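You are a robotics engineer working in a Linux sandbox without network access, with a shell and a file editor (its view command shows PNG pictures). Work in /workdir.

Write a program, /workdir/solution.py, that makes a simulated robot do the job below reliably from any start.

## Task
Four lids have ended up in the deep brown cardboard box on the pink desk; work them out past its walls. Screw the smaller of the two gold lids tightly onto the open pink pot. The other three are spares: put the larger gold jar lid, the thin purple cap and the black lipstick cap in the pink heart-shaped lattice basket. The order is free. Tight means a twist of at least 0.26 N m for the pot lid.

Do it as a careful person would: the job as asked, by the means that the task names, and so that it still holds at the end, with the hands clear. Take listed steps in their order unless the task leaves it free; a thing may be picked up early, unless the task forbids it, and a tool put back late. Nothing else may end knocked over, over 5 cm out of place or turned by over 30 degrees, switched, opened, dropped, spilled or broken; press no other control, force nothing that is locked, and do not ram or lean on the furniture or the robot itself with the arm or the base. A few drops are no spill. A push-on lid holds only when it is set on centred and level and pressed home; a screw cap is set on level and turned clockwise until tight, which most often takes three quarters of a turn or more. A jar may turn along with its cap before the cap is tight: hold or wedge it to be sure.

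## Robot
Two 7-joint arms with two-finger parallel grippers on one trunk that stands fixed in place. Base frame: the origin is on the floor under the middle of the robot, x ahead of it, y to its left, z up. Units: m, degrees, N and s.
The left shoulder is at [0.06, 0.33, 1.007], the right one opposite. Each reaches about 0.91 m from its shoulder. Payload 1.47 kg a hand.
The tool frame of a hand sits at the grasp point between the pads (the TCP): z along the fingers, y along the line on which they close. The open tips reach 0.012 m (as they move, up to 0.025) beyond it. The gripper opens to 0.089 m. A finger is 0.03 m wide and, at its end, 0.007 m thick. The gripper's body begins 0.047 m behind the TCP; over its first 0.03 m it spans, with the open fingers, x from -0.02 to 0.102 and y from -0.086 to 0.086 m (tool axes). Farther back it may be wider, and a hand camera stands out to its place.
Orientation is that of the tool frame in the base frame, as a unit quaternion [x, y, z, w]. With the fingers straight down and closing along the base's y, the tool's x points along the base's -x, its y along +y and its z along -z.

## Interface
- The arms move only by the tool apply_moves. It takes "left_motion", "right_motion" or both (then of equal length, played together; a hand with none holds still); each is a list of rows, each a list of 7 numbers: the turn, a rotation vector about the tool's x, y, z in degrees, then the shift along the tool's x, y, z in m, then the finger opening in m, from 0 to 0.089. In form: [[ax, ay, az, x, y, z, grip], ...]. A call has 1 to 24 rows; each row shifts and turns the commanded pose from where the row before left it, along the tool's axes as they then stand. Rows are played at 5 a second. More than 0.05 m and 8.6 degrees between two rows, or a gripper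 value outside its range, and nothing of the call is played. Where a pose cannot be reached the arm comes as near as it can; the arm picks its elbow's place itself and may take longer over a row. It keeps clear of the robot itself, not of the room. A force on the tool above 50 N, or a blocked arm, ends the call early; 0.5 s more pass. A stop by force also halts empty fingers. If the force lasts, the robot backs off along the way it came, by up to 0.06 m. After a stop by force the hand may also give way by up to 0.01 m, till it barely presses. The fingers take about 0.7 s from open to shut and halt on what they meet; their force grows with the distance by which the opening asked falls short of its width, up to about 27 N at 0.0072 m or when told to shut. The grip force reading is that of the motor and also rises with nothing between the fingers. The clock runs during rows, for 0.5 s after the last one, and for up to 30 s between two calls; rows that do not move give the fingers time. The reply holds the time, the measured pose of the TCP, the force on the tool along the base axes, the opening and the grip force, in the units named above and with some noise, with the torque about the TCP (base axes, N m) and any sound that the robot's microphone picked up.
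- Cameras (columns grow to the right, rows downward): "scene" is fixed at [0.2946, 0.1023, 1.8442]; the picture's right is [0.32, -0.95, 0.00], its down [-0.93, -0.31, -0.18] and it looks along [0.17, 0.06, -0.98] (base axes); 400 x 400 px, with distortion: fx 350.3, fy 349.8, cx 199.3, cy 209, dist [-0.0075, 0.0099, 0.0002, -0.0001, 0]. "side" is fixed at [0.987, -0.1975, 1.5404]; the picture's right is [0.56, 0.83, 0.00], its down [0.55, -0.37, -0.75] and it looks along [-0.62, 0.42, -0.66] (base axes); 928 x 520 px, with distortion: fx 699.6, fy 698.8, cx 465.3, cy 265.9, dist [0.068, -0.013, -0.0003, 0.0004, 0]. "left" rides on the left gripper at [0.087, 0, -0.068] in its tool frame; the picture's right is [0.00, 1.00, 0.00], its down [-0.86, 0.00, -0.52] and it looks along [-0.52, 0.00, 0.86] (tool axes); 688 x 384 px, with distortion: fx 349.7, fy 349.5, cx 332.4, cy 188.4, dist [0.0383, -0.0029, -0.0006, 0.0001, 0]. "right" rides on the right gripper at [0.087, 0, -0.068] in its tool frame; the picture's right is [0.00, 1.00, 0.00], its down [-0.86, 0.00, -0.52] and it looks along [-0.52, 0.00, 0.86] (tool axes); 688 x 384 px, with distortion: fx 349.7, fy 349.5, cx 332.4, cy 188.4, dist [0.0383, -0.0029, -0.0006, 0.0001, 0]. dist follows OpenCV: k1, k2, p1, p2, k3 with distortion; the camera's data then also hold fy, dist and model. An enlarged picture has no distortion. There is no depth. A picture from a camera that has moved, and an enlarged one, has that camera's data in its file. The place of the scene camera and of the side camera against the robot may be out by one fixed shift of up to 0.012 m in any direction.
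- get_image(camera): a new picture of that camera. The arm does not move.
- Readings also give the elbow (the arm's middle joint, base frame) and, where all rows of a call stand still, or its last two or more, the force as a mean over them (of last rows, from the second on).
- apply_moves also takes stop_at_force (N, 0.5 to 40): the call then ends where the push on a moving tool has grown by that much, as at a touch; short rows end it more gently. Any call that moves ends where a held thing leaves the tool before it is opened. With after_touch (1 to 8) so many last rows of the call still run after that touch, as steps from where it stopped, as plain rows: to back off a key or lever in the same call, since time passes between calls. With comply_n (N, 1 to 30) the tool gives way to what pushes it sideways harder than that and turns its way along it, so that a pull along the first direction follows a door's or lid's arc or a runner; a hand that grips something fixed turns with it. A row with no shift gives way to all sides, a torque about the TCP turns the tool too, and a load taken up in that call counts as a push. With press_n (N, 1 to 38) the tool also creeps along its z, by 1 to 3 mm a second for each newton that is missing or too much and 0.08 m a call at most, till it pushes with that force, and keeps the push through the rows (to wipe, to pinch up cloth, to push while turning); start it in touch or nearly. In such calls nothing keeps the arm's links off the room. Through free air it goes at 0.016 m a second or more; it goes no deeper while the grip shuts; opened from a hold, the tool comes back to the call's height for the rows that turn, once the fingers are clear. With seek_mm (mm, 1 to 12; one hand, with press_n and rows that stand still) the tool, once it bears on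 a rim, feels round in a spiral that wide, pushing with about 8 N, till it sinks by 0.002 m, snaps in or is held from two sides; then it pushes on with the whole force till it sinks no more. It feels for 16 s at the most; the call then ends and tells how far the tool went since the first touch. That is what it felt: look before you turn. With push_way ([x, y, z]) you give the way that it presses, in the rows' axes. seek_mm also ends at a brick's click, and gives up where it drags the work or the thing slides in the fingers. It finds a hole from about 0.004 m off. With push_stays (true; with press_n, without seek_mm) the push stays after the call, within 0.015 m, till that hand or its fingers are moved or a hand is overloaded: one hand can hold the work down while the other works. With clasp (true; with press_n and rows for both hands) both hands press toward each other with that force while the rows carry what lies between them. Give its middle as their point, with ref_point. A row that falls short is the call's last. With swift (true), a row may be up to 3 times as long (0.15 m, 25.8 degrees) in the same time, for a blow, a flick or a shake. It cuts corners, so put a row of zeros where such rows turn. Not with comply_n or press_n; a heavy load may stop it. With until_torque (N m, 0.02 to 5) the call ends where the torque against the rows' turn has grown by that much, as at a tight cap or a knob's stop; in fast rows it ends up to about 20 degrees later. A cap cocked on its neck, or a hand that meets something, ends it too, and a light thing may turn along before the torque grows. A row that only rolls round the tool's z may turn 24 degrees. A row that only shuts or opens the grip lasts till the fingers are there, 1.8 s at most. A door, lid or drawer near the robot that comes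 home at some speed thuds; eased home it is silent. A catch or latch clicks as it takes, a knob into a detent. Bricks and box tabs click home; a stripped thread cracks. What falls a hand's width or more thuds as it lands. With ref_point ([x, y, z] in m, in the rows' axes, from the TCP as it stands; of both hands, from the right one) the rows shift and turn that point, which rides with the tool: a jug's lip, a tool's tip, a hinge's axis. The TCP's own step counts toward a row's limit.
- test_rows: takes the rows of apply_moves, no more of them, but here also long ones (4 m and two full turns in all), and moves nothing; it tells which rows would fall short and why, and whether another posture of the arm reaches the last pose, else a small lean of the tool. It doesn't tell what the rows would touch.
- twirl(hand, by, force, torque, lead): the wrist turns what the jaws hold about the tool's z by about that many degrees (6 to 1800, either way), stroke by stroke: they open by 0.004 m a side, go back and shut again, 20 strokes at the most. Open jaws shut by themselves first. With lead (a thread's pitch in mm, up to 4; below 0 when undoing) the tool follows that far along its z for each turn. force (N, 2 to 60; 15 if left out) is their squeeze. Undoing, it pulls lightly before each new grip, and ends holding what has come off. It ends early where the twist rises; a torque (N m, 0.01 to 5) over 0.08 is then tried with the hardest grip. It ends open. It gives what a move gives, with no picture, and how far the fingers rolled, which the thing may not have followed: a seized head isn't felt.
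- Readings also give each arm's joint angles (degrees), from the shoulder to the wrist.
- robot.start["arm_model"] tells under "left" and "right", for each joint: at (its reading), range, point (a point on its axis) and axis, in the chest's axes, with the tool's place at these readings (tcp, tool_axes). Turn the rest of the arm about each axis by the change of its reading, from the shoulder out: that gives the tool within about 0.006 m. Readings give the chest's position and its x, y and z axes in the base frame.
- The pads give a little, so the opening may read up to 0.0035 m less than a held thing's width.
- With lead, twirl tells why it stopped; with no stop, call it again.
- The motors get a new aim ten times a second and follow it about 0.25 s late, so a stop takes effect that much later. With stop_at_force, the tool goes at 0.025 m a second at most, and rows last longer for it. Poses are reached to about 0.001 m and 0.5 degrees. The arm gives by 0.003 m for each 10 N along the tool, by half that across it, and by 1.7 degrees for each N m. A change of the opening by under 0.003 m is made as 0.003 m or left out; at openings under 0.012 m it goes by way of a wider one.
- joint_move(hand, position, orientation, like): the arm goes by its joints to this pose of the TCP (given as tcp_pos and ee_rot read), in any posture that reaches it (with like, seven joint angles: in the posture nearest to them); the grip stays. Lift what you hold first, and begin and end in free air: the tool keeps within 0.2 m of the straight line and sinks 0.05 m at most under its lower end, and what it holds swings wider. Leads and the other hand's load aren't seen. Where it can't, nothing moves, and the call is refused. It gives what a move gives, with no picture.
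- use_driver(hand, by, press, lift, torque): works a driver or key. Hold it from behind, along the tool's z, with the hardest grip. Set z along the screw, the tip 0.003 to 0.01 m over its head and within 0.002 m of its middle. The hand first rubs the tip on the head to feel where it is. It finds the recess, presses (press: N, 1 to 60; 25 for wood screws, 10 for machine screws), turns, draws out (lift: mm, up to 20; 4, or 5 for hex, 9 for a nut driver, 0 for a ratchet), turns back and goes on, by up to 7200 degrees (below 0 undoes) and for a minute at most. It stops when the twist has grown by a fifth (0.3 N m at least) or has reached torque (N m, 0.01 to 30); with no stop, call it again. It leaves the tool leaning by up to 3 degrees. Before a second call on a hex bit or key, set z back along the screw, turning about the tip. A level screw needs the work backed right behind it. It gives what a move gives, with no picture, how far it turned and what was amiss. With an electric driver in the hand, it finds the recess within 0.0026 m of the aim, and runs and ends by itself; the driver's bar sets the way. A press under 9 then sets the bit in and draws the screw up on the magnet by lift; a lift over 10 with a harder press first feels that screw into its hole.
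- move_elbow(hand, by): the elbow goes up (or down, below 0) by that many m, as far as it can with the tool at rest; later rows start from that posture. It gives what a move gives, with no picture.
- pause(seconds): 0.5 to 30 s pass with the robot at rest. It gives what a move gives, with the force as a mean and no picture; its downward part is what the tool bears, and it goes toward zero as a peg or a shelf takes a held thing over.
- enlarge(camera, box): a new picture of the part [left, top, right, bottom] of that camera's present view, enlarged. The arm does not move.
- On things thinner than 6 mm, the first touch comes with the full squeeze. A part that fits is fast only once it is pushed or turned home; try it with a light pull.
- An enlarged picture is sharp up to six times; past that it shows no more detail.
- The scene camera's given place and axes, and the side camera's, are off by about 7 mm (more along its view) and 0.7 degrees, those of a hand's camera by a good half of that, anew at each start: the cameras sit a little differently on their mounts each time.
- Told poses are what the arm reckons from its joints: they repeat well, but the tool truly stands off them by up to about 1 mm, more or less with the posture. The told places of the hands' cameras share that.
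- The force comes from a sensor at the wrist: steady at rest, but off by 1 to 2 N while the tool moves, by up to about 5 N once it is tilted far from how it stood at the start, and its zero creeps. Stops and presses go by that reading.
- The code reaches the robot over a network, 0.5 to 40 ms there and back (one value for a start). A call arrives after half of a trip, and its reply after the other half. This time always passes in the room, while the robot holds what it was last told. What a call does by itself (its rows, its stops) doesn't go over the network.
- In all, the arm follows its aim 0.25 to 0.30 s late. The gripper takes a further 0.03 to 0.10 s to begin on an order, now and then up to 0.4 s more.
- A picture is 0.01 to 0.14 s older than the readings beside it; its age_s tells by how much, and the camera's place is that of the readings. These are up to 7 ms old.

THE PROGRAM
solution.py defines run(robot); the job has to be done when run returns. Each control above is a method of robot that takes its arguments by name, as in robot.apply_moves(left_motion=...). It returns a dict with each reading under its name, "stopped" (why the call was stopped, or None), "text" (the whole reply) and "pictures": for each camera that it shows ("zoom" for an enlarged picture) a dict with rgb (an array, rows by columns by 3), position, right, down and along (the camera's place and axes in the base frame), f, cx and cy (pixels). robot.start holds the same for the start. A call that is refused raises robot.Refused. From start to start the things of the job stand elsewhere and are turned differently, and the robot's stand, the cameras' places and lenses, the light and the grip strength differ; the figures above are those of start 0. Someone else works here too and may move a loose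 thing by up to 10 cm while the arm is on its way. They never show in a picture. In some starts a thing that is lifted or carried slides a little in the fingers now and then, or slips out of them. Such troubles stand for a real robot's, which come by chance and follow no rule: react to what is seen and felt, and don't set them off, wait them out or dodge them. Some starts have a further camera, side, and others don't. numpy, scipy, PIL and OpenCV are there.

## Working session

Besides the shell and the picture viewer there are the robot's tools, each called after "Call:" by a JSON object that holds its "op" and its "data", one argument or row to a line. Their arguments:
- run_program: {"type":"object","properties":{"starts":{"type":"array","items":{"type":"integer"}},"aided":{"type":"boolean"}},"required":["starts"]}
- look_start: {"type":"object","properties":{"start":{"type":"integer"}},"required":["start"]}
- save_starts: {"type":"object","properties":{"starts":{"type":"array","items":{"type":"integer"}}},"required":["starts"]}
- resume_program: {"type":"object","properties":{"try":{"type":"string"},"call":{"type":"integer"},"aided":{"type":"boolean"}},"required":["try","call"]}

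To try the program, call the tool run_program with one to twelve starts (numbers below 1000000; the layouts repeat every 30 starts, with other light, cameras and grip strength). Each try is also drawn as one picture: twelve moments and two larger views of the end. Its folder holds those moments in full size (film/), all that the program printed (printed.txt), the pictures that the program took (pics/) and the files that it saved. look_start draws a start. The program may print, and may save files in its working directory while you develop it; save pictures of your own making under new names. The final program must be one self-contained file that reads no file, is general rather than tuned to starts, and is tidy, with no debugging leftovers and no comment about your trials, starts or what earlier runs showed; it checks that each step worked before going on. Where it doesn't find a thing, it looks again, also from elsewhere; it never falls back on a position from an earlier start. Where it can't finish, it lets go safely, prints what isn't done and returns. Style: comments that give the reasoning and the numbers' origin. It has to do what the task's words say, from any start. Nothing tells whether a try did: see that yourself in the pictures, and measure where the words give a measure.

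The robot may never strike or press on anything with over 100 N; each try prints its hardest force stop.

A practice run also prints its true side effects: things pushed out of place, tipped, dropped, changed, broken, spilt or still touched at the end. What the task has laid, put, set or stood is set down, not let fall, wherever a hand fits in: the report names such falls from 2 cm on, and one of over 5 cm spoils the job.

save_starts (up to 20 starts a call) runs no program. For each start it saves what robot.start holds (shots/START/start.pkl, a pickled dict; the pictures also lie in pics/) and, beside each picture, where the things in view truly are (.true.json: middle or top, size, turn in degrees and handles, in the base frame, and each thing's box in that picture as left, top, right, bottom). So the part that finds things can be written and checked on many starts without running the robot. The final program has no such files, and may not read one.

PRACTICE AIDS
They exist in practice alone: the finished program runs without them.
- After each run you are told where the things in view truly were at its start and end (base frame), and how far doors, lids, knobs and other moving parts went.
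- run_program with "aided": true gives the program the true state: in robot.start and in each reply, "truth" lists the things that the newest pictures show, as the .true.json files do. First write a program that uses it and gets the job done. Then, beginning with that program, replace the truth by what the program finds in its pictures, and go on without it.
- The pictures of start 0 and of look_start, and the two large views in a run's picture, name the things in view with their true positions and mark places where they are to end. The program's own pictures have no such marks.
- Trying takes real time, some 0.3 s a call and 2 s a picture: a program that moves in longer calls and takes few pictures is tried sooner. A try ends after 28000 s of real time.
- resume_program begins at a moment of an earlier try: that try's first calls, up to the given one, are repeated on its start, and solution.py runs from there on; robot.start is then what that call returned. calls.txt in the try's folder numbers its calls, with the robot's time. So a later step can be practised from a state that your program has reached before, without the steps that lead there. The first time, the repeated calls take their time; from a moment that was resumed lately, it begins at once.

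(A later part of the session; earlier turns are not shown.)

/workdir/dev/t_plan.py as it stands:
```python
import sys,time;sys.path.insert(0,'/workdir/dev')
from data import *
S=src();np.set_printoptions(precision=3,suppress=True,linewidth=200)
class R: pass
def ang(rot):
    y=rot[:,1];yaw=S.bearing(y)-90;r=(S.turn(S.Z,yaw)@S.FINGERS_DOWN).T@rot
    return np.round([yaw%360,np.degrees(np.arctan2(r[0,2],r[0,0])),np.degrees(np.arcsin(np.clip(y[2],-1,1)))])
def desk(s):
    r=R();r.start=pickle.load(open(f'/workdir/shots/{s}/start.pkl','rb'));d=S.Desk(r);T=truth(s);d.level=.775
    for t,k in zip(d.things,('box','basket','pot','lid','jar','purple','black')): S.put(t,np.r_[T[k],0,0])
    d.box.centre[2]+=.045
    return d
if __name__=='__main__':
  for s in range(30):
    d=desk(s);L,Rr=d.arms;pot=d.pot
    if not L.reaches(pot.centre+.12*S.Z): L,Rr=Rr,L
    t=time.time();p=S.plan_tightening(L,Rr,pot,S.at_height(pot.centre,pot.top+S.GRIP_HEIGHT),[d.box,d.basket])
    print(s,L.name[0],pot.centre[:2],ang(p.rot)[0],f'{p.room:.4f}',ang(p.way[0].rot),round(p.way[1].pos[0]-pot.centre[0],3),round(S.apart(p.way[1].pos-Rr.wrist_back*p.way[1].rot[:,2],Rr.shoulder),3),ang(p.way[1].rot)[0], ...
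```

```bash
cd /workdir/dev; sed -n '/> stow *lipstick/,$p' ../runs/025_start7/log.txt | grep -v "apply\|move_\|image\|see \(box\|pot\|jar\|purple\|basket\)\|None score\|score 0.[0-4]" | cut -c1-190 | sed -e 's/  */ /g' | head -150
```

```text
> stow lipstick cap
> locate left lipstick cap
 see lipstick cap [0.5349 0.0201 0.8005 0. 0. ] score 0.97 ERR [-0.1 0.1 0.5] tilt 0 yaw -90.0
> pick left lipstick cap 
 plan_grasp [0.5349 0.0201 0.8314] [201. -0. 0.] room 0.0120 w0.022 [0. 0. 0.]
> hover left lipstick cap 
 plan_grasp [0.5349 0.0201 0.8314] [201. -0. 0.] room 0.0120 w0.022 [0. 0. 0.]
 see lipstick cap [0.5357 0.0208 0.8005 0. 0. ] score 0.88 ERR [0.7 0.8 0.5] tilt 0 yaw -90.0
> take left lipstick cap 
> hover left basket 
 plan_stowing [0.6457 0.4184 0.849 ] [ 2. -0. -0.] room 0.0030 w0.0 None
> DROP lipstick cap 2 23
!! put the lipstick cap in the basket: the lipstick cap slipped out of the fingers
> make_safe 
> stow lipstick cap
> locate left lipstick cap
 see lipstick cap [ 0.6083 0.0356 0.7905 66. 90. ] score 0.94 ERR [1.3 0.6 0.5] tilt 90 yaw 158.0
 see lipstick cap [ 0.6088 0.0356 0.7905 61.5 90. ] score 0.94 ERR [1.8 0.6 0.5] tilt 90 yaw 158.0
> pick left lipstick cap 
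 plan_grasp [0.598 0.0415 0.8062] [152. 1. 0.] room 0.0070 w0.042 [-0. 0. 0.]
> hover left lipstick cap 
 plan_grasp [0.598 0.0415 0.8062] [152. 1. 0.] room 0.0070 w0.042 [-0. 0. 0.]
 see lipstick cap [ 0.6121 0.035 0.7905 61. 90. ] score 0.72 ERR [ 5.1 -0. 0.5] tilt 90 yaw 158.0
 level +0.0001 -> 0.7755
> take left lipstick cap 
> hover left basket 
 plan_stowing [0.648 0.4463 0.8217] [360. 2. -4.] room 0.0030 w0.0 None
> DROP lipstick cap 17 29
!! put the lipstick cap in the basket: the lipstick cap slipped out of the fingers
> make_safe 
> stow lipstick cap
> locate left lipstick cap
 see lipstick cap [ 0.5857 0.2857 0.7865 10.125 90. ] score 0.70 ERR [-0.3 0.7 0.5] tilt 90 yaw -79.0
 see lipstick cap [ 0.8233 0.3639 0.7865 17.625 90. ] score 0.66 ERR [237.3 78.9 0.5] tilt 90 yaw -79.0
 see lipstick cap [ 0.7904 0.2443 0.7865 96.75 90. ] score 0.67 ERR [204.4 -40.7 0.5] tilt 90 yaw -79.0
 see lipstick cap [ 0.4744 0.2291 0.7865 187.5 90. ] score 0.62 ERR [-111.6 -55.9 0.5] tilt 90 yaw -79.0
 see lipstick cap [ 0.5871 0.2821 0.7865 30.75 90. ] score 0.62 ERR [ 1.1 -2.9 0.5] tilt 90 yaw -79.0
 see lipstick cap [ 0.795 0.2374 0.7865 98.25 90. ] score 0.77 ERR [209. -47.6 0.5] tilt 90 yaw -79.0
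 see lipstick cap [ 0.794 0.244 0.7865 97.5 90. ] score 0.79 ERR [208. -41. 0.5] tilt 90 yaw -79.0
> pick left lipstick cap 
 plan_grasp [0.7872 0.2431 0.8039] [188. 7. 0.] room -0.0001 w0.042 [-0. -0. 0.]
 plan_grasp [0.7584 0.2393 0.8035] [98. -0. 0.] room 0.0120 w0.022 [-0.0356 -0.0047 0. ]
> slide left lipstick cap 
> hover left lipstick cap 
 plan_grasp [0.7584 0.2393 0.8035] [98. -0. 0.] room 0.0120 w0.022 [-0.0356 -0.0047 0. ]
 plan_roll [0.7911 0.2436 0.8217] [187. 8. 0.] room 0.0120 w0.0 [-0.0395 -0.0052 -0.0028]
 see lipstick cap [ 0.7941 0.2444 0.7865 97.25 90. ] score 0.79 ERR [208.1 -40.6 0.5] tilt 90 yaw -79.0
> locate left lipstick cap
 see lipstick cap [ 0.7771 0.241 0.7865 97.25 90. ] score -0.00 ERR [191.1 -44. 0.5] tilt 90 yaw -79.0
 see lipstick cap [ 0.7948 0.2449 0.7865 99.375 90. ] score 0.78 ERR [208.8 -40.1 0.5] tilt 90 yaw -79.0
 plan_grasp [0.7885 0.2439 0.804 ] [189. 7. 0.] room -0.0001 w0.042 [-0. -0. 0.]
 plan_grasp [0.7583 0.2389 0.8035] [99. 0. 0.] room 0.0120 w0.022 [-0.0364 -0.006 0. ]
> slide left lipstick cap 
> hover left lipstick cap 
 plan_grasp [0.7583 0.2389 0.8035] [99. 0. 0.] room 0.0120 w0.022 [-0.0364 -0.006 0. ]
 plan_roll [0.7917 0.2444 0.8217] [189. 8. -0.] room 0.0120 w0.0 [-0.0393 -0.0065 -0.0029]
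 see lipstick cap [ 0.7948 0.2444 0.7865 97.375 90. ] score 0.79 ERR [208.8 -40.6 0.5] tilt 90 yaw -79.0
> locate left lipstick cap
 see lipstick cap [ 0.7781 0.2412 0.7865 97.375 90. ] score -0.00 ERR [192.1 -43.8 0.5] tilt 90 yaw -79.0
 see lipstick cap [ 0.7958 0.2446 0.7865 99.375 90. ] score 0.77 ERR [209.8 -40.4 0.5] tilt 90 yaw -79.0
 plan_grasp [0.7885 0.2434 0.804 ] [189. 7. 0.] room -0.0001 w0.042 [-0. -0. 0.]
 plan_grasp [0.7583 0.2384 0.8035] [99. -0. 0.] room 0.0120 w0.022 [-0.0375 -0.0062 0. ]
> slide left lipstick cap 
> hover left lipstick cap 
 plan_grasp [0.7583 0.2384 0.8035] [99. -0. 0.] room 0.0120 w0.022 [-0.0375 -0.0062 0. ]
 plan_roll [0.7926 0.2441 0.8217] [189. 9. 0.] room 0.0120 w0.0 [-0.0392 -0.0065 -0.003 ]
 see lipstick cap [ 0.7956 0.2442 0.7865 98.125 90. ] score 0.79 ERR [209.6 -40.8 0.5] tilt 90 yaw -79.0
> locate left lipstick cap
 see lipstick cap [ 0.779 0.2417 0.7865 98.125 90. ] score -0.00 ERR [193. -43.3 0.5] tilt 90 yaw -79.0
 see lipstick cap [ 0.7968 0.2442 0.7865 99. 90. ] score 0.77 ERR [210.8 -40.8 0.5] tilt 90 yaw -79.0
 plan_grasp [0.7883 0.2428 0.804 ] [189. 7. 0.] room -0.0001 w0.042 [-0. -0. 0.]
 plan_grasp [0.7582 0.2381 0.8035] [99. 0. 0.] room 0.0120 w0.022 [-0.0385 -0.0061 0. ]
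> slide left lipstick cap 
> hover left lipstick cap 
 plan_grasp [0.7582 0.2381 0.8035] [99. 0. 0.] room 0.0120 w0.022 [-0.0385 -0.0061 0. ]
 plan_roll [0.7934 0.2436 0.8217] [189. 9. 0.] room 0.0120 w0.0 [-0.0393 -0.0062 -0.003 ]
 see lipstick cap [ 0.7969 0.2439 0.7865 97.5 90. ] score 0.79 ERR [210.9 -41.1 0.5] tilt 90 yaw -79.0
> locate left lipstick cap
 see lipstick cap [ 0.781 0.2404 0.7865 97.5 90. ] score -0.00 ERR [195. -44.6 0.5] tilt 90 yaw -79.0
 see lipstick cap [ 0.7984 0.2442 0.7865 99. 90. ] score 0.78 ERR [212.4 -40.8 0.5] tilt 90 yaw -79.0
 plan_grasp [0.7883 0.2426 0.804 ] [189. 7. 0.] room -0.0001 w0.042 [-0. -0. 0.]
 plan_grasp [0.7582 0.2379 0.8035] [99. 0. 0.] room 0.0120 w0.022 [-0.0402 -0.0064 0. ]
> slide left lipstick cap 
> hover left lipstick cap 
 plan_grasp [0.7582 0.2379 0.8035] [99. 0. 0.] room 0.0120 w0.022 [-0.0402 -0.0064 0. ]
 plan_roll [0.7949 0.2437 0.8217] [189. 9. -0.] room 0.0106 w0.0 [-0.0393 -0.0062 -0.0032]
 see lipstick cap [ 0.7982 0.2441 0.7865 97.75 90. ] score 0.79 ERR [212.2 -40.9 0.5] tilt 90 yaw -79.0
> locate left lipstick cap
 see lipstick cap [ 0.7989 0.2439 0.7865 99.375 90. ] score 0.78 ERR [212.9 -41.1 0.5] tilt 90 yaw -79.0
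 plan_grasp [0.7887 0.2422 0.804 ] [189. 7. 0.] room -0.0001 w0.042 [-0. -0. 0.]
 plan_grasp [0.7581 0.2372 0.8035] [279. -0. 0.] room 0.0120 w0.022 [-0.0408 -0.0067 0. ]
> slide left lipstick cap 
> hover left lipstick cap 
 plan_grasp [0.7581 0.2372 0.8035] [279. -0. 0.] room 0.0120 w0.022 [-0.0408 -0.0067 0. ]
 plan_roll [0.7953 0.2433 0.8216] [189. 9. -0.] room 0.0102 w0.0 [-0.0392 -0.0065 -0.0032]
 see lipstick cap [ 0.7986 0.2439 0.7865 97.125 90. ] score 0.80 ERR [212.6 -41.1 0.5] tilt 90 yaw -79.0
> locate left lipstick cap
 see lipstick cap [ 0.7824 0.2399 0.7865 97.125 90. ] score -0.00 ERR [196.4 -45.1 0.5] tilt 90 yaw -79.0
 see lipstick cap [ 0.7998 0.2438 0.7865 98.25 90. ] score 0.77 ERR [213.8 -41.2 0.5] tilt 90 yaw -79.0
> hover left lipstick cap 
 plan_grasp [0.7881 0.2421 0.8039] [188. 7. 0.] room -0.0001 w0.042 [-0. -0. 0.]
 see lipstick cap [ 0.8 0.244 0.7865 96.5 90. ] score 0.79 ERR [214. -41. 0.5] tilt 90 yaw -79.0
 level +0.0187 -> 0.7755
> take left lipstick cap 
!! put the lipstick cap in the basket: the fingers missed the lipstick cap
> make_safe 
> stow lipstick cap
> locate left lipstick cap
 see lipstick cap [ 0.8011 0.2439 0.7865 98.25 90. ] score 0.78 ERR [215.1 -41.1 0.5] tilt 90 yaw -79.0
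> pick left lipstick cap 
 plan_grasp [0.8081 0.2449 0.805 ] [188. 12. 0.] room -0.0002 w0.042 [-0. -0. 0.]
 plan_grasp [0.7582 0.2377 0.8035] [278. 0. 0.] room 0.0120 w0.022 [-0.0429 -0.0062 0. ]
> slide left lipstick cap 
> hover left lipstick cap 
 plan_grasp [0.7582 0.2377 0.8035] [278. 0. 0.] room 0.0120 w0.022 [-0.0429 -0.0062 0. ]
 plan_roll [0.8001 0.223 0.8221] [187. 10. 5.] room 0.0120 w0.0 [-0.0393 -0.0057 -0.0033]
 see lipstick cap [ 0.8011 0.2443 0.7865 98.75 90. ] score 0.77 ERR [215.1 -40.7 0.5] tilt 90 yaw -79.0
> locate left lipstick cap
 see lipstick cap [ 0.7849 0.2433 0.7865 98.75 90. ] score -0.00 ERR [198.9 -41.7 0.5] tilt 90 yaw -79.0
 see lipstick cap [ 0.8027 0.2436 0.7865 99.375 90. ] score 0.77 ERR [216.7 -41.4 0.5] tilt 90 yaw -79.0
 plan_grasp [0.8086 0.2446 0.805 ] [189. 12. 0.] room -0.0001 w0.042 [-0. -0. 0.]
 plan_grasp [0.758 0.2362 0.8035] [279. 0. 0.] room 0.0120 w0.022 [-0.0448 -0.0074 0. ]
> slide left lipstick cap 
> hover left lipstick cap 
 plan_grasp [0.758 0.2362 0.8035] [279. 0. 0.] room 0.0120 w0.022 [-0.0448 -0.0074 0. ]
 plan_roll [0.8019 0.2224 0.8221] [188. 10. 5.] room 0.0111 w0.0 [-0.0392 -0.0065 -0.0035]
 see lipstick cap [ 0.8025 0.2441 0.7865 98.125 90. ] score 0.78 ERR [216.5 -40.9 0.5] tilt 90 yaw -79.0
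> locate left lipstick cap
 see lipstick cap [ 0.786 0.2428 0.7865 98.125 90. ] score -0.00 ERR [200. -42.2 0.5] tilt 90 yaw -79.0
 see lipstick cap [ 0.8037 0.244 0.7865 99. 90. ] score 0.78 ERR [217.7 -41. 0.5] tilt 90 yaw -79.0
 plan_grasp [0.8082 0.2447 0.805 ] [189. 12. 0.] room -0.0002 w0.042 [-0. -0. 0.]
 plan_grasp [0.758 0.2368 0.8035] [99. 0. 0.] room 0.0120 w0.022 [-0.0456 -0.0072 0. ]
> slide left lipstick cap 
> hover left lipstick cap 
 plan_grasp [0.758 0.2368 0.8035] [99. 0. 0.] room 0.0120 w0.022 [-0.0456 -0.0072 0. ]
 plan_roll [0.8026 0.2228 0.8221] [188. 10. 5.] room 0.0104 w0.0 [-0.0392 -0.0062 -0.0036]
 see lipstick cap [ 0.8037 0.244 0.7865 98. 90. ] score 0.79 ERR [217.7 -41. 0.5] tilt 90 yaw -79.0
> locate left lipstick cap
 see lipstick cap [ 0.7867 0.2392 0.7865 98. 90. ] score -0.00 ERR [200.7 -45.8 0.5] tilt 90 yaw -79.0
 see lipstick cap [ 0.8038 0.2441 0.7865 97.875 90. ] score 0.77 ERR [217.8 -40.9 0.5] tilt 90 yaw -79.0
 plan_grasp [0.8081 0.2447 0.805 ] [188. 12. 0.] room -0.0002 w0.042 [-0. -0. 0.]
 plan_grasp [0.7582 0.2378 0.8035] [278. 0. 0.] room 0.0120 w0.022 [-0.0455 -0.0063 0. ]
> slide left lipstick cap 
> hover left lipstick cap 
 plan_grasp [0.7582 0.2378 0.8035] [278. 0. 0.] room 0.0120 w0.022 [-0.0455 -0.0063 0. ]
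 plan_roll [0.8023 0.2229 0.8221] [187. 10. 5.] room 0.0105 w0.0 [-0.0393 -0.0054 -0.0036]
 see lipstick cap [ 0.8041 0.2441 0.7865 98.625 90. ] score 0.78 ERR [218.1 -40.9 0.5] tilt 90 yaw -79.0
> locate left lipstick cap
 see lipstick cap [ 0.7875 0.2404 0.7865 98.625 90. ] score -0.00 ERR [201.5 -44.6 0.5] tilt 90 yaw -79.0
 see lipstick cap [ 0.805 0.2439 0.7865 96.375 90. ] score 0.77 ERR [219. -41.1 0.5] tilt 90 yaw -79.0
```

```bash
cd /workdir/dev; grep -B7 -A2 "STOP stopped in row 10" ../runs/025_start7/log.txt | grep -v " see " | cut -c1-270 | sed -e 's/  */ /g'; echo; grep -B5 "STOP stopped in row 24" ../runs/025_start7/log.txt | grep -v " see " | cut -c1-270 | sed -e 's/  */ /g'; grep "test left" ../runs/025_start7/log.txt | cut -c1-200 | tail -5; cat t_decoy.py
```

```text
> hover left jar lid 
 plan_grasp [0.6096 0.0572 0.8032] [201. 32. 0.] room 0.0098 w0.082 [0. 0. 0.]
 #77 t110.5 apply l n11 p[0.6102, 0.0569, 0.9149] a[200. 32. 0.] F[0.3, 0.1, 0.3] T[-0.04, 0.15, 0.0] w0.0888 g0.1 J7 76.5 e[0.17 0.23 1.26] 
 #78 image left
 #79 t111.7 apply l n3 p[0.6103, 0.0567, 0.9153] a[200. 32. 0.] F[0.3, 0.1, 0.4] T[-0.05, 0.15, 0.0] w0.0888 g0.1 J7 76.4 e[0.17 0.23 1.26] 
 #80 t116.8 apply l n6 {'stop_at_force': 3.0} p[0.6101, 0.057, 0.81] a[201. 32. 0.] F[0.7, 0.3, 0.7] T[-0.08, 0.22, -0.01] w0.0888 g0.1 J7 85.7 e[0.2 0.19 1.23] 
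 #81 t119.3 apply l n12 {'stop_at_force': 3.0} p[0.6099, 0.0566, 0.7976] a[201. 32. 0.] F[0.7, 0.1, 1.3] T[-0.04, 0.23, 0.01] w0.0888 g0.1 J7 86.7 e[0.2 0.18 1.22] STOP stopped in row 10 (left hand): the force on the tool changed by as much as was asked; the comma
 level -0.0003 -> 0.7749
 #82 t120.5 apply l n3 p[0.6105, 0.0577, 0.8029] a[200. 32. 0.] F[0.4, -0.3, 0.1] T[0.02, 0.14, 0.02] w0.0888 g0.0 J7 85.9 e[0.2 0.18 1.23] 
--
> hover left basket 
 plan_stowing [0.6511 0.4004 0.8319] [360. 0. 12.] room 0.0031 w0.0 None
 #86 t129.4 apply l n22 p[0.6505, 0.4003, 1.006] a[359. 0. 12.] F[0.5, 0.2, 0.0] T[-0.04, 0.12, 0.0] w0.0816 g27.4 J7 168.3 e[0.23 0.27 1.24] H[ 0.3 -0.8 -0.4]/34/34 
 #87 image left
 #88 t131.4 apply l n3 p[0.6502, 0.4005, 0.9848] a[360. 0. 12.] F[0.4, 0.1, 0.2] T[-0.01, 0.09, 0.0] w0.0816 g28.1 J7 168.7 e[0.23 0.27 1.24] H[ 1. -0.9 -0.7]/34/34 
 #89 t138.0 apply l n7 {'stop_at_force': 3.0} p[0.6508, 0.4011, 0.8437] a[359. 0. 12.] F[0.0, 0.2, 0.2] T[-0.04, 0.04, 0.0] w0.0816 g27.9 J7 166.6 e[0.26 0.25 1.21] H[ 0.6 -0.6 0.3]/34/34 
 #90 t140.5 apply l n16 {'stop_at_force': 3.0} p[0.6512, 0.4003, 0.8304] a[359. 0. 12.] F[-0.1, 0.4, 1.0] T[-0.09, -0.02, 0.01] w0.0816 g28.1 J7 166.7 e[0.26 0.25 1.21] H[ 1. -0.8 -0. ]/34/34 STOP stopped in row 10 (left hand): the force on the tool changed by as m
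> let_go left
 #91 t141.9 apply l n3 p[0.6512, 0.4002, 0.8305] a[359. 0. 12.] F[0.1, -0.2, 0.1] T[0.02, 0.06, -0.01] w0.0888 g0.1 J7 166.7 e[0.26 0.25 1.21] 
--
 plan_grasp [0.7577 0.2343 0.8035] [99. 0. 0.] room 0.0120 w0.022 [-0.0547 -0.0087 0. ]
 plan_roll [0.8062 0.2236 0.8207] [188. 18. 2.] room 0.0050 w0.0 [-0.0385 -0.0061 -0.0063]
 #466 t1006.3 apply l n5 p[0.7934, 0.2249, 1.0038] a[188. 18. 2.] F[1.1, 0.6, -0.4] T[-0.14, 0.17, -0.05] w0.0888 g0.0 J7 16.3 e[0.3 0.28 1.18] 
 #467 image left
 #468 t1008.2 apply l n3 p[0.7934, 0.2254, 1.0056] a[188. 18. 2.] F[0.6, 0.6, 0.2] T[-0.11, 0.13, -0.05] w0.0 g22.7 J7 16.3 e[0.3 0.28 1.18] 
 #469 t1016.1 apply l n8 {'stop_at_force': 3.0} p[0.8058, 0.2221, 0.8325] a[188. 18. 2.] F[0.3, 0.2, 0.5] T[-0.07, 0.1, -0.02] w0.0 g22.8 J7 16.7 e[0.32 0.28 1.14] 
 #470 t1018.6 apply l n11 {'stop_at_force': 3.0} p[0.8068, 0.2221, 0.8191] a[188. 18. 2.] F[0.0, 1.0, 0.9] T[-0.19, 0.12, -0.07] w0.0 g23.4 J7 17.0 e[0.32 0.28 1.13] STOP stopped in row 10 (left hand): the force on the tool changed by as much as was asked; the comm
 #471 t1019.7 apply l n3 {'press_n': 3, 'push_way': array([-0.31, -0.04, 0.95])} p[0.8073, 0.2221, 0.8192] a[188. 19. 2.] F[-1.1, 1.1, 3.2] T[-0.15, 0.09, -0.05] w0.0 g22.6 J7 17.0 e[0.32 0.28 1.13] 
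 #472 t1022.3 apply l n10 {'press_n': 3, 'push_way': array([-0.31, -0.04, 0.95])} p[0.7682, 0.216, 0.8049] a[188. 18. 2.] F[0.8, 0.4, 0.2] T[-0.1, 0.16, -0.04] w0.0 g22.3 J7 18.2 e[0.31 0.27 1.17] 
--
 plan_grasp [0.7578 0.2354 0.8035] [278. -0. 0.] room 0.0120 w0.022 [-0.0558 -0.0073 0. ]
 plan_roll [0.8059 0.2237 0.8209] [186. 20. 5.] room 0.0050 w0.0 [-0.0385 -0.0051 -0.0067]
 #479 t1041.6 apply l n5 p[0.8038, 0.2232, 1.0063] a[186. 20. 5.] F[0.6, 0.4, 0.6] T[-0.09, 0.14, -0.04] w0.0888 g0.0 J7 13.0 e[0.3 0.29 1.18] 
 #480 image left
 #481 t1043.4 apply l n3 p[0.8034, 0.2236, 1.0061] a[186. 20. 5.] F[0.3, 0.0, 0.6] T[-0.04, 0.12, -0.03] w0.0 g19.4 J7 12.9 e[0.3 0.29 1.18] 
 #482 t1051.2 apply l n8 {'stop_at_force': 3.0} p[0.8061, 0.2221, 0.8332] a[186. 20. 5.] F[0.6, 0.4, 0.6] T[-0.09, 0.15, -0.05] w0.0 g19.6 J7 12.1 e[0.32 0.28 1.15] 
 #483 t1053.8 apply l n12 {'stop_at_force': 3.0} p[0.8062, 0.2222, 0.8181] a[186. 20. 5.] F[-0.2, 0.4, 0.7] T[-0.11, 0.06, -0.04] w0.0 g19.5 J7 12.3 e[0.32 0.28 1.14] STOP stopped in row 10 (left hand): the force on the tool changed by as much as was asked; the com
 #484 t1054.9 apply l n3 {'press_n': 3, 'push_way': array([-0.34, -0.09, 0.94])} p[0.8066, 0.2223, 0.8182] a[186. 20. 5.] F[-1.4, 0.6, 2.9] T[-0.08, 0.01, -0.03] w0.0 g19.5 J7 12.4 e[0.32 0.28 1.14] 
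 #485 t1057.5 apply l n10 {'press_n': 3, 'push_way': array([-0.34, -0.09, 0.94])} p[0.7678, 0.2166, 0.8035] a[186. 20. 5.] F[0.4, 0.5, 0.2] T[-0.13, 0.1, -0.05] w0.0 g19.6 J7 13.0 e[0.3 0.28 1.17] 
--
> seat_lid right
> hover right pot 
 plan_stroke [0.4094 0.1521 0.8341] [19. 0. 0.] room 0.0120 w0.0 290
 #549 t1209.8 apply r n11 p[0.4088, 0.1521, 0.9154] a[19. 0. 0.] F[0.5, -0.8, -1.8] T[0.11, 0.1, 0.01] w0.0603 g27.3 J7 -129.2 e[ 0.23 -0.23 1.23] H[ 0.8 0.2 -0.1]/0/0 
 #550 image right
 #551 t1211.2 apply r n4 p[0.4113, 0.1507, 0.8584] a[19. 0. -0.] F[0.2, -0.7, -1.9] T[0.09, 0.05, 0.02] w0.0603 g27.5 J7 -127.2 e[ 0.25 -0.22 1.21] H[ 0.2 0.4 -0.1]/0/1 
 #552 t1213.8 apply r n12 {'stop_at_force': 3.0} p[0.4106, 0.1512, 0.8359] a[19. -0. -0.] F[0.6, -0.5, -1.7] T[0.17, 0.04, 0.02] w0.0603 g27.8 J7 -126.3 e[ 0.25 -0.22 1.21] H[ 0.7 0.1 -0.6]/0/1 STOP stopped in row 10 (right hand): the force on the tool changed by as 
 #553 t1215.2 apply r n4 {'press_n': 4} p[0.4107, 0.1514, 0.8358] a[19. -0. -0.] F[-1.3, -3.5, 4.7] T[0.1, 0.07, 0.03] w0.0603 g27.5 J7 -126.3 e[ 0.25 -0.22 1.21] H[ 0.8 -0.1 0.3]/0/1 
 #554 t1216.9 apply r n3 p[0.4107, 0.1514, 0.8359] a[19. -0. -0.] F[0.5, -0.7, -1.8] T[0.07, 0.11, 0.02] w0.0685 g0.1 J7 -126.3 e[ 0.25 -0.22 1.21] 
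--
> make_safe 
 #577 t1278.1 apply l n6 p[0.7966, 0.2497, 0.9143] a[199. 24. -26.] F[0.3, 0.5, 0.1] T[-0.08, 0.12, -0.01] w0.0 g22.8 J7 42.8 e[0.35 0.3 1.06] 
 #578 t1279.8 apply l n3 p[0.7967, 0.2502, 0.9142] a[199. 24. -26.] F[0.1, 0.9, 0.3] T[-0.16, 0.1, -0.05] w0.0888 g0.0 J7 42.8 e[0.35 0.3 1.06] 
 #579 t1281.2 apply r n3 p[0.3402, -0.3295, 1.1968] a[180. -0. -0.] F[0.4, -0.4, -2.1] T[0.04, 0.1, 0.0] w0.0888 g0.1 J7 -1.5 e[-0.05 -0.32 1.29] 
> stow lipstick cap
> locate left lipstick cap
 #580 t1282.1 move_ l n0 {'by': 0.15} p[0.7967, 0.25, 0.9142] a[199. 24. -26.] F[0.1, 1.0, 0.2] T[-0.15, 0.1, -0.05] w0.0888 g0.0 J7 42.8 e[0.35 0.3 1.06] 
 #582 t1285.2 apply l n10 p[0.7755, 0.2477, 1.0089] a[176. 30. -3.] F[0.7, 1.1, 0.6] T[-0.17, 0.18, -0.1] w0.0888 g0.0 J7 36.4 e[0.32 0.46 1.07] STOP stopped in row 10 (left hand): the arm was blocked (upper arm on something outside); the commanded pose is now the 
!! put the lipstick cap in the basket: stopped in row 10 (left hand): the arm was blocked (upper arm on something outside); the commanded pose is now the measured one
> make_safe 
--
 plan_roll [0.8073 0.2311 0.8211] [184. 10. 30.] room 0.0030 w0.0 [-0.0272 -0.0043 -0.0021]
 #610 t1364.6 move_ l n0 {'by': 0.15} p[0.7752, 0.2466, 0.9974] a[173. 31. -0.] F[0.5, 0.5, 1.0] T[-0.12, 0.16, -0.08] w0.0888 g0.0 J7 9.9 e[0.25 0.34 1.24] 
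 #612 t1366.7 apply l n7 p[0.7801, 0.2334, 1.0062] a[184. 10. 30.] F[0.8, 0.2, 0.5] T[-0.05, 0.07, -0.07] w0.0888 g0.0 J7 12.5 e[0.31 0.39 1.16] 
 #613 image left
 #614 t1368.6 apply l n3 p[0.7795, 0.2343, 1.0059] a[184. 10. 30.] F[0.6, 0.6, 0.6] T[-0.09, 0.05, -0.07] w0.0 g19.8 J7 12.5 e[0.31 0.39 1.16] 
 #615 t1376.6 apply l n8 {'stop_at_force': 3.0} p[0.8078, 0.2304, 0.8327] a[184. 10. 30.] F[0.9, 0.6, 0.5] T[-0.09, 0.07, -0.08] w0.0 g20.1 J7 8.0 e[0.34 0.39 1.09] 
 #616 t1379.1 apply l n11 {'stop_at_force': 3.0} p[0.8071, 0.229, 0.8187] a[184. 10. 30.] F[0.4, 0.1, 0.9] T[-0.04, 0.07, -0.07] w0.0 g19.6 J7 7.3 e[0.34 0.39 1.08] STOP stopped in row 10 (left hand): the force on the tool changed by as much as was asked; the comman
 #617 t1380.2 apply l n3 {'press_n': 3, 'push_way': array([-0.15, -0.49, 0.86])} p[0.8073, 0.229, 0.8187] a[184. 10. 30.] F[-0.8, 0.3, 3.3] T[-0.05, 0.03, -0.08] w0.0 g19.5 J7 7.2 e[0.34 0.39 1.08] 
 #618 t1382.4 apply l n8 {'press_n': 3, 'push_way': array([-0.15, -0.49, 0.86])} p[0.78, 0.2254, 0.8089] a[184. 10. 30.] F[1.1, 0.6, 0.6] T[-0.08, 0.12, -0.11] w0.0 g19.6 J7 8.1 e[0.33 0.41 1.11] 

 #601 t1340.0 apply l n6 p[0.8056, 0.2229, 0.8945] a[ 17. -24. 21.] F[-0.1, 0.6, 0.4] T[-0.12, 0.08, -0.04] w0.0 g22.3 J7 -135.2 e[0.35 0.3 1.05] 
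 #602 t1341.8 apply l n3 p[0.8055, 0.2227, 0.8948] a[ 17. -24. 21.] F[-0.3, 0.4, 0.4] T[-0.1, 0.05, -0.06] w0.0888 g0.0 J7 -135.2 e[0.35 0.3 1.05] 
> stow lipstick cap
> locate left lipstick cap
 #603 t1342.8 move_ l n0 {'by': 0.15} p[0.8055, 0.2229, 0.8948] a[ 17. -24. 21.] F[-0.1, 0.7, 0.5] T[-0.14, 0.08, -0.05] w0.0888 g0.1 J7 -134.5 e[0.35 0.3 1.06] 
 #605 t1348.0 apply l n24 p[0.7739, 0.2439, 1.0114] a[156. 27. -14.] F[0.5, 0.2, 0.6] T[-0.08, 0.15, -0.03] w0.0888 g0.1 J7 13.1 e[0.33 0.46 1.05] STOP stopped in row 24 (left hand): the arm was blocked (upper arm on something outside); the commanded pose is now the
  #625 test left row 5, 6 (row 5: joint 1, 7 at its end (1 is at the shoulder); short by 0.002 m and 28.0 degrees; another posture of the arm reaches the last pose)
  #629 test left row 5, 6 (row 5: joint 1, 7 at its end (1 is at the shoulder); short by 0.004 m and 28.0 degrees; another posture of the arm reaches the last pose)
import sys,time;sys.path.insert(0,'/workdir/dev')
from t_plan import *
from multiprocessing import Pool
def one(dd):
    s=int(dd.split('start')[-1]);L=looks(S,dd);d=desk(s%30);later={m['arm']:m for m in L};out=[]
    first=[m for m in L if not np.any(m['mount'])];rest=[m for m in L if np.any(m['mount']) and m['file']]
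    views=[picture(S,dict(m,mount=later[m['arm']]['mount'],cast=later[m['arm']]['cast'])) for m in first]
    d.box.centre,d.box.axes=rest[0]['things']['box'];d.level=rest[0]['level']
    for t in d.things[1:]: t.centre=t.axes=None
    d.top=S.DeskTop(views,d.box);d.first_views=[];outs=[v.split(d.box.rim())[1] for v in views]
    for m in rest:
        p=picture(S,m);d.level=m['level'];d.lid_on_pot=m['lid_on_pot']
        for t in d.things: t.centre,t.axes=m['things'][t.name]
        mid=p.on_level([p.middle],d.level)[0]
        for t in (d.jar_lid,d.pot_lid,*d.caps):
            if m['hold'] and m['hold'][0]==t.name: continue
            keep=t.axes;t.axes=None;pose,score=d.spot(p,t,mid,.3);t.axes=keep;c=true(m,t.name)
            if score>.5 and d.box.inset(pose[:3])<0:
                old=np.array([S.thing_score([v],t,pose[None],.003)[0] for v in outs])
                shown=np.array([np.isfinite(v.sample('green',v.pixels(pose[None,:3])))[0] for v in outs])
                out.append(dict(run=dd[-11:],n=m['n'],name=t.name,score=score,pose=pose,err=99 if c is None else np.linalg.norm(pose[:3]-c)*1e3,free=float(d.top.free(pose[:3])),old=old[shown],
                  slope=np.degrees(np.arctan2(S.apart(p.place,pose),p.place[2]-pose[2])),inset=float(d.box.inset(pose[:3])),bi=float(d.basket.inset(pose[:3])) if d.basket.axes is not None else -1))
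    return out
if __name__=='__main__':
    D=[d for a in sys.argv[1:] for d in sorted(glob.glob('/workdir/runs/'+a))]
    with Pool(2) as P: R=sum(P.map(one,D,1),[])
    pickle.dump(R,open('/tmp/decoy.pkl','wb'))
```

View /workdir/runs/025_start7/film.png

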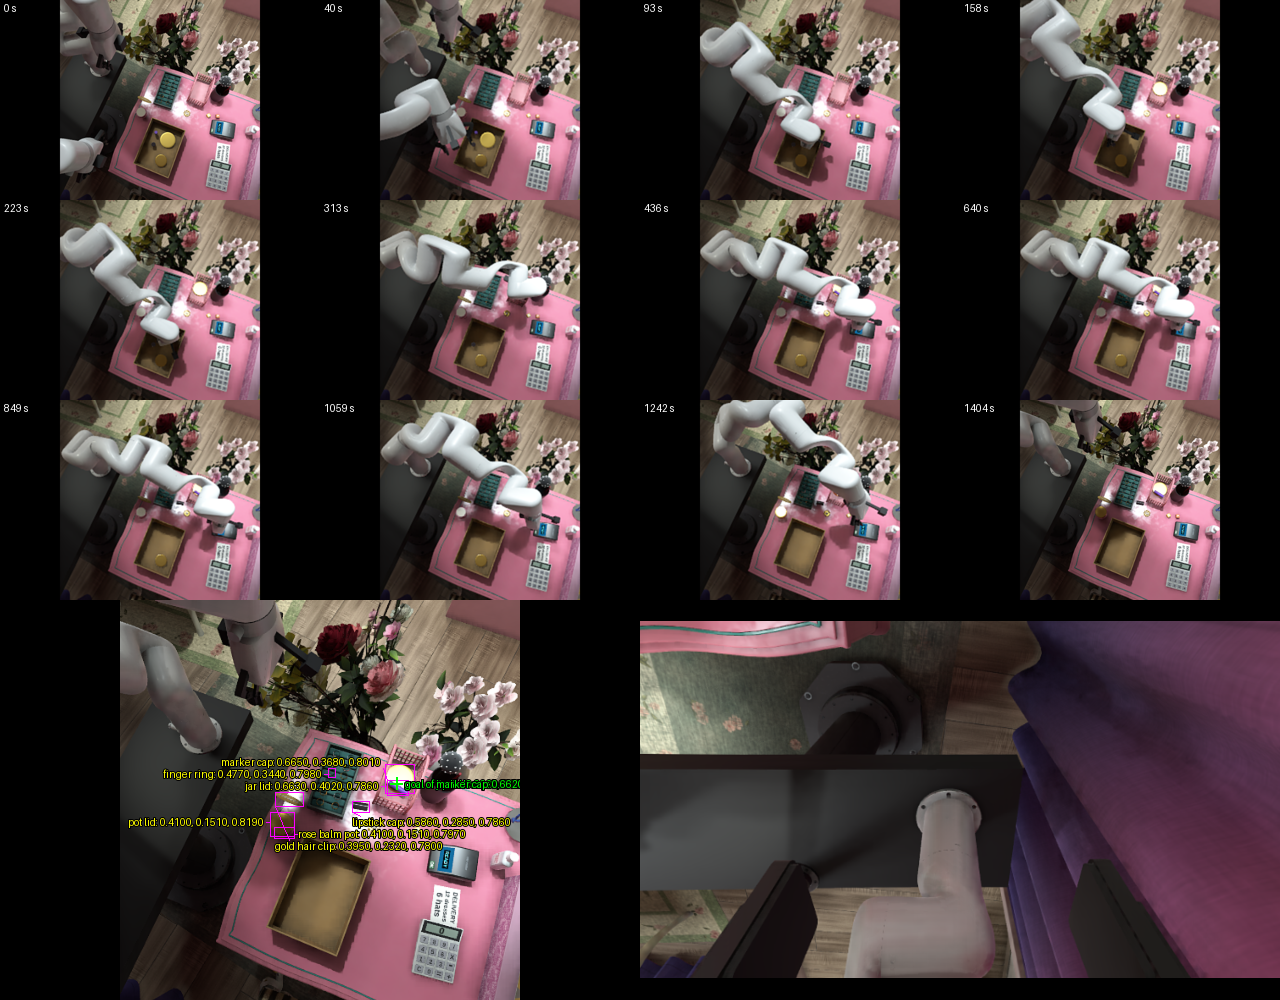

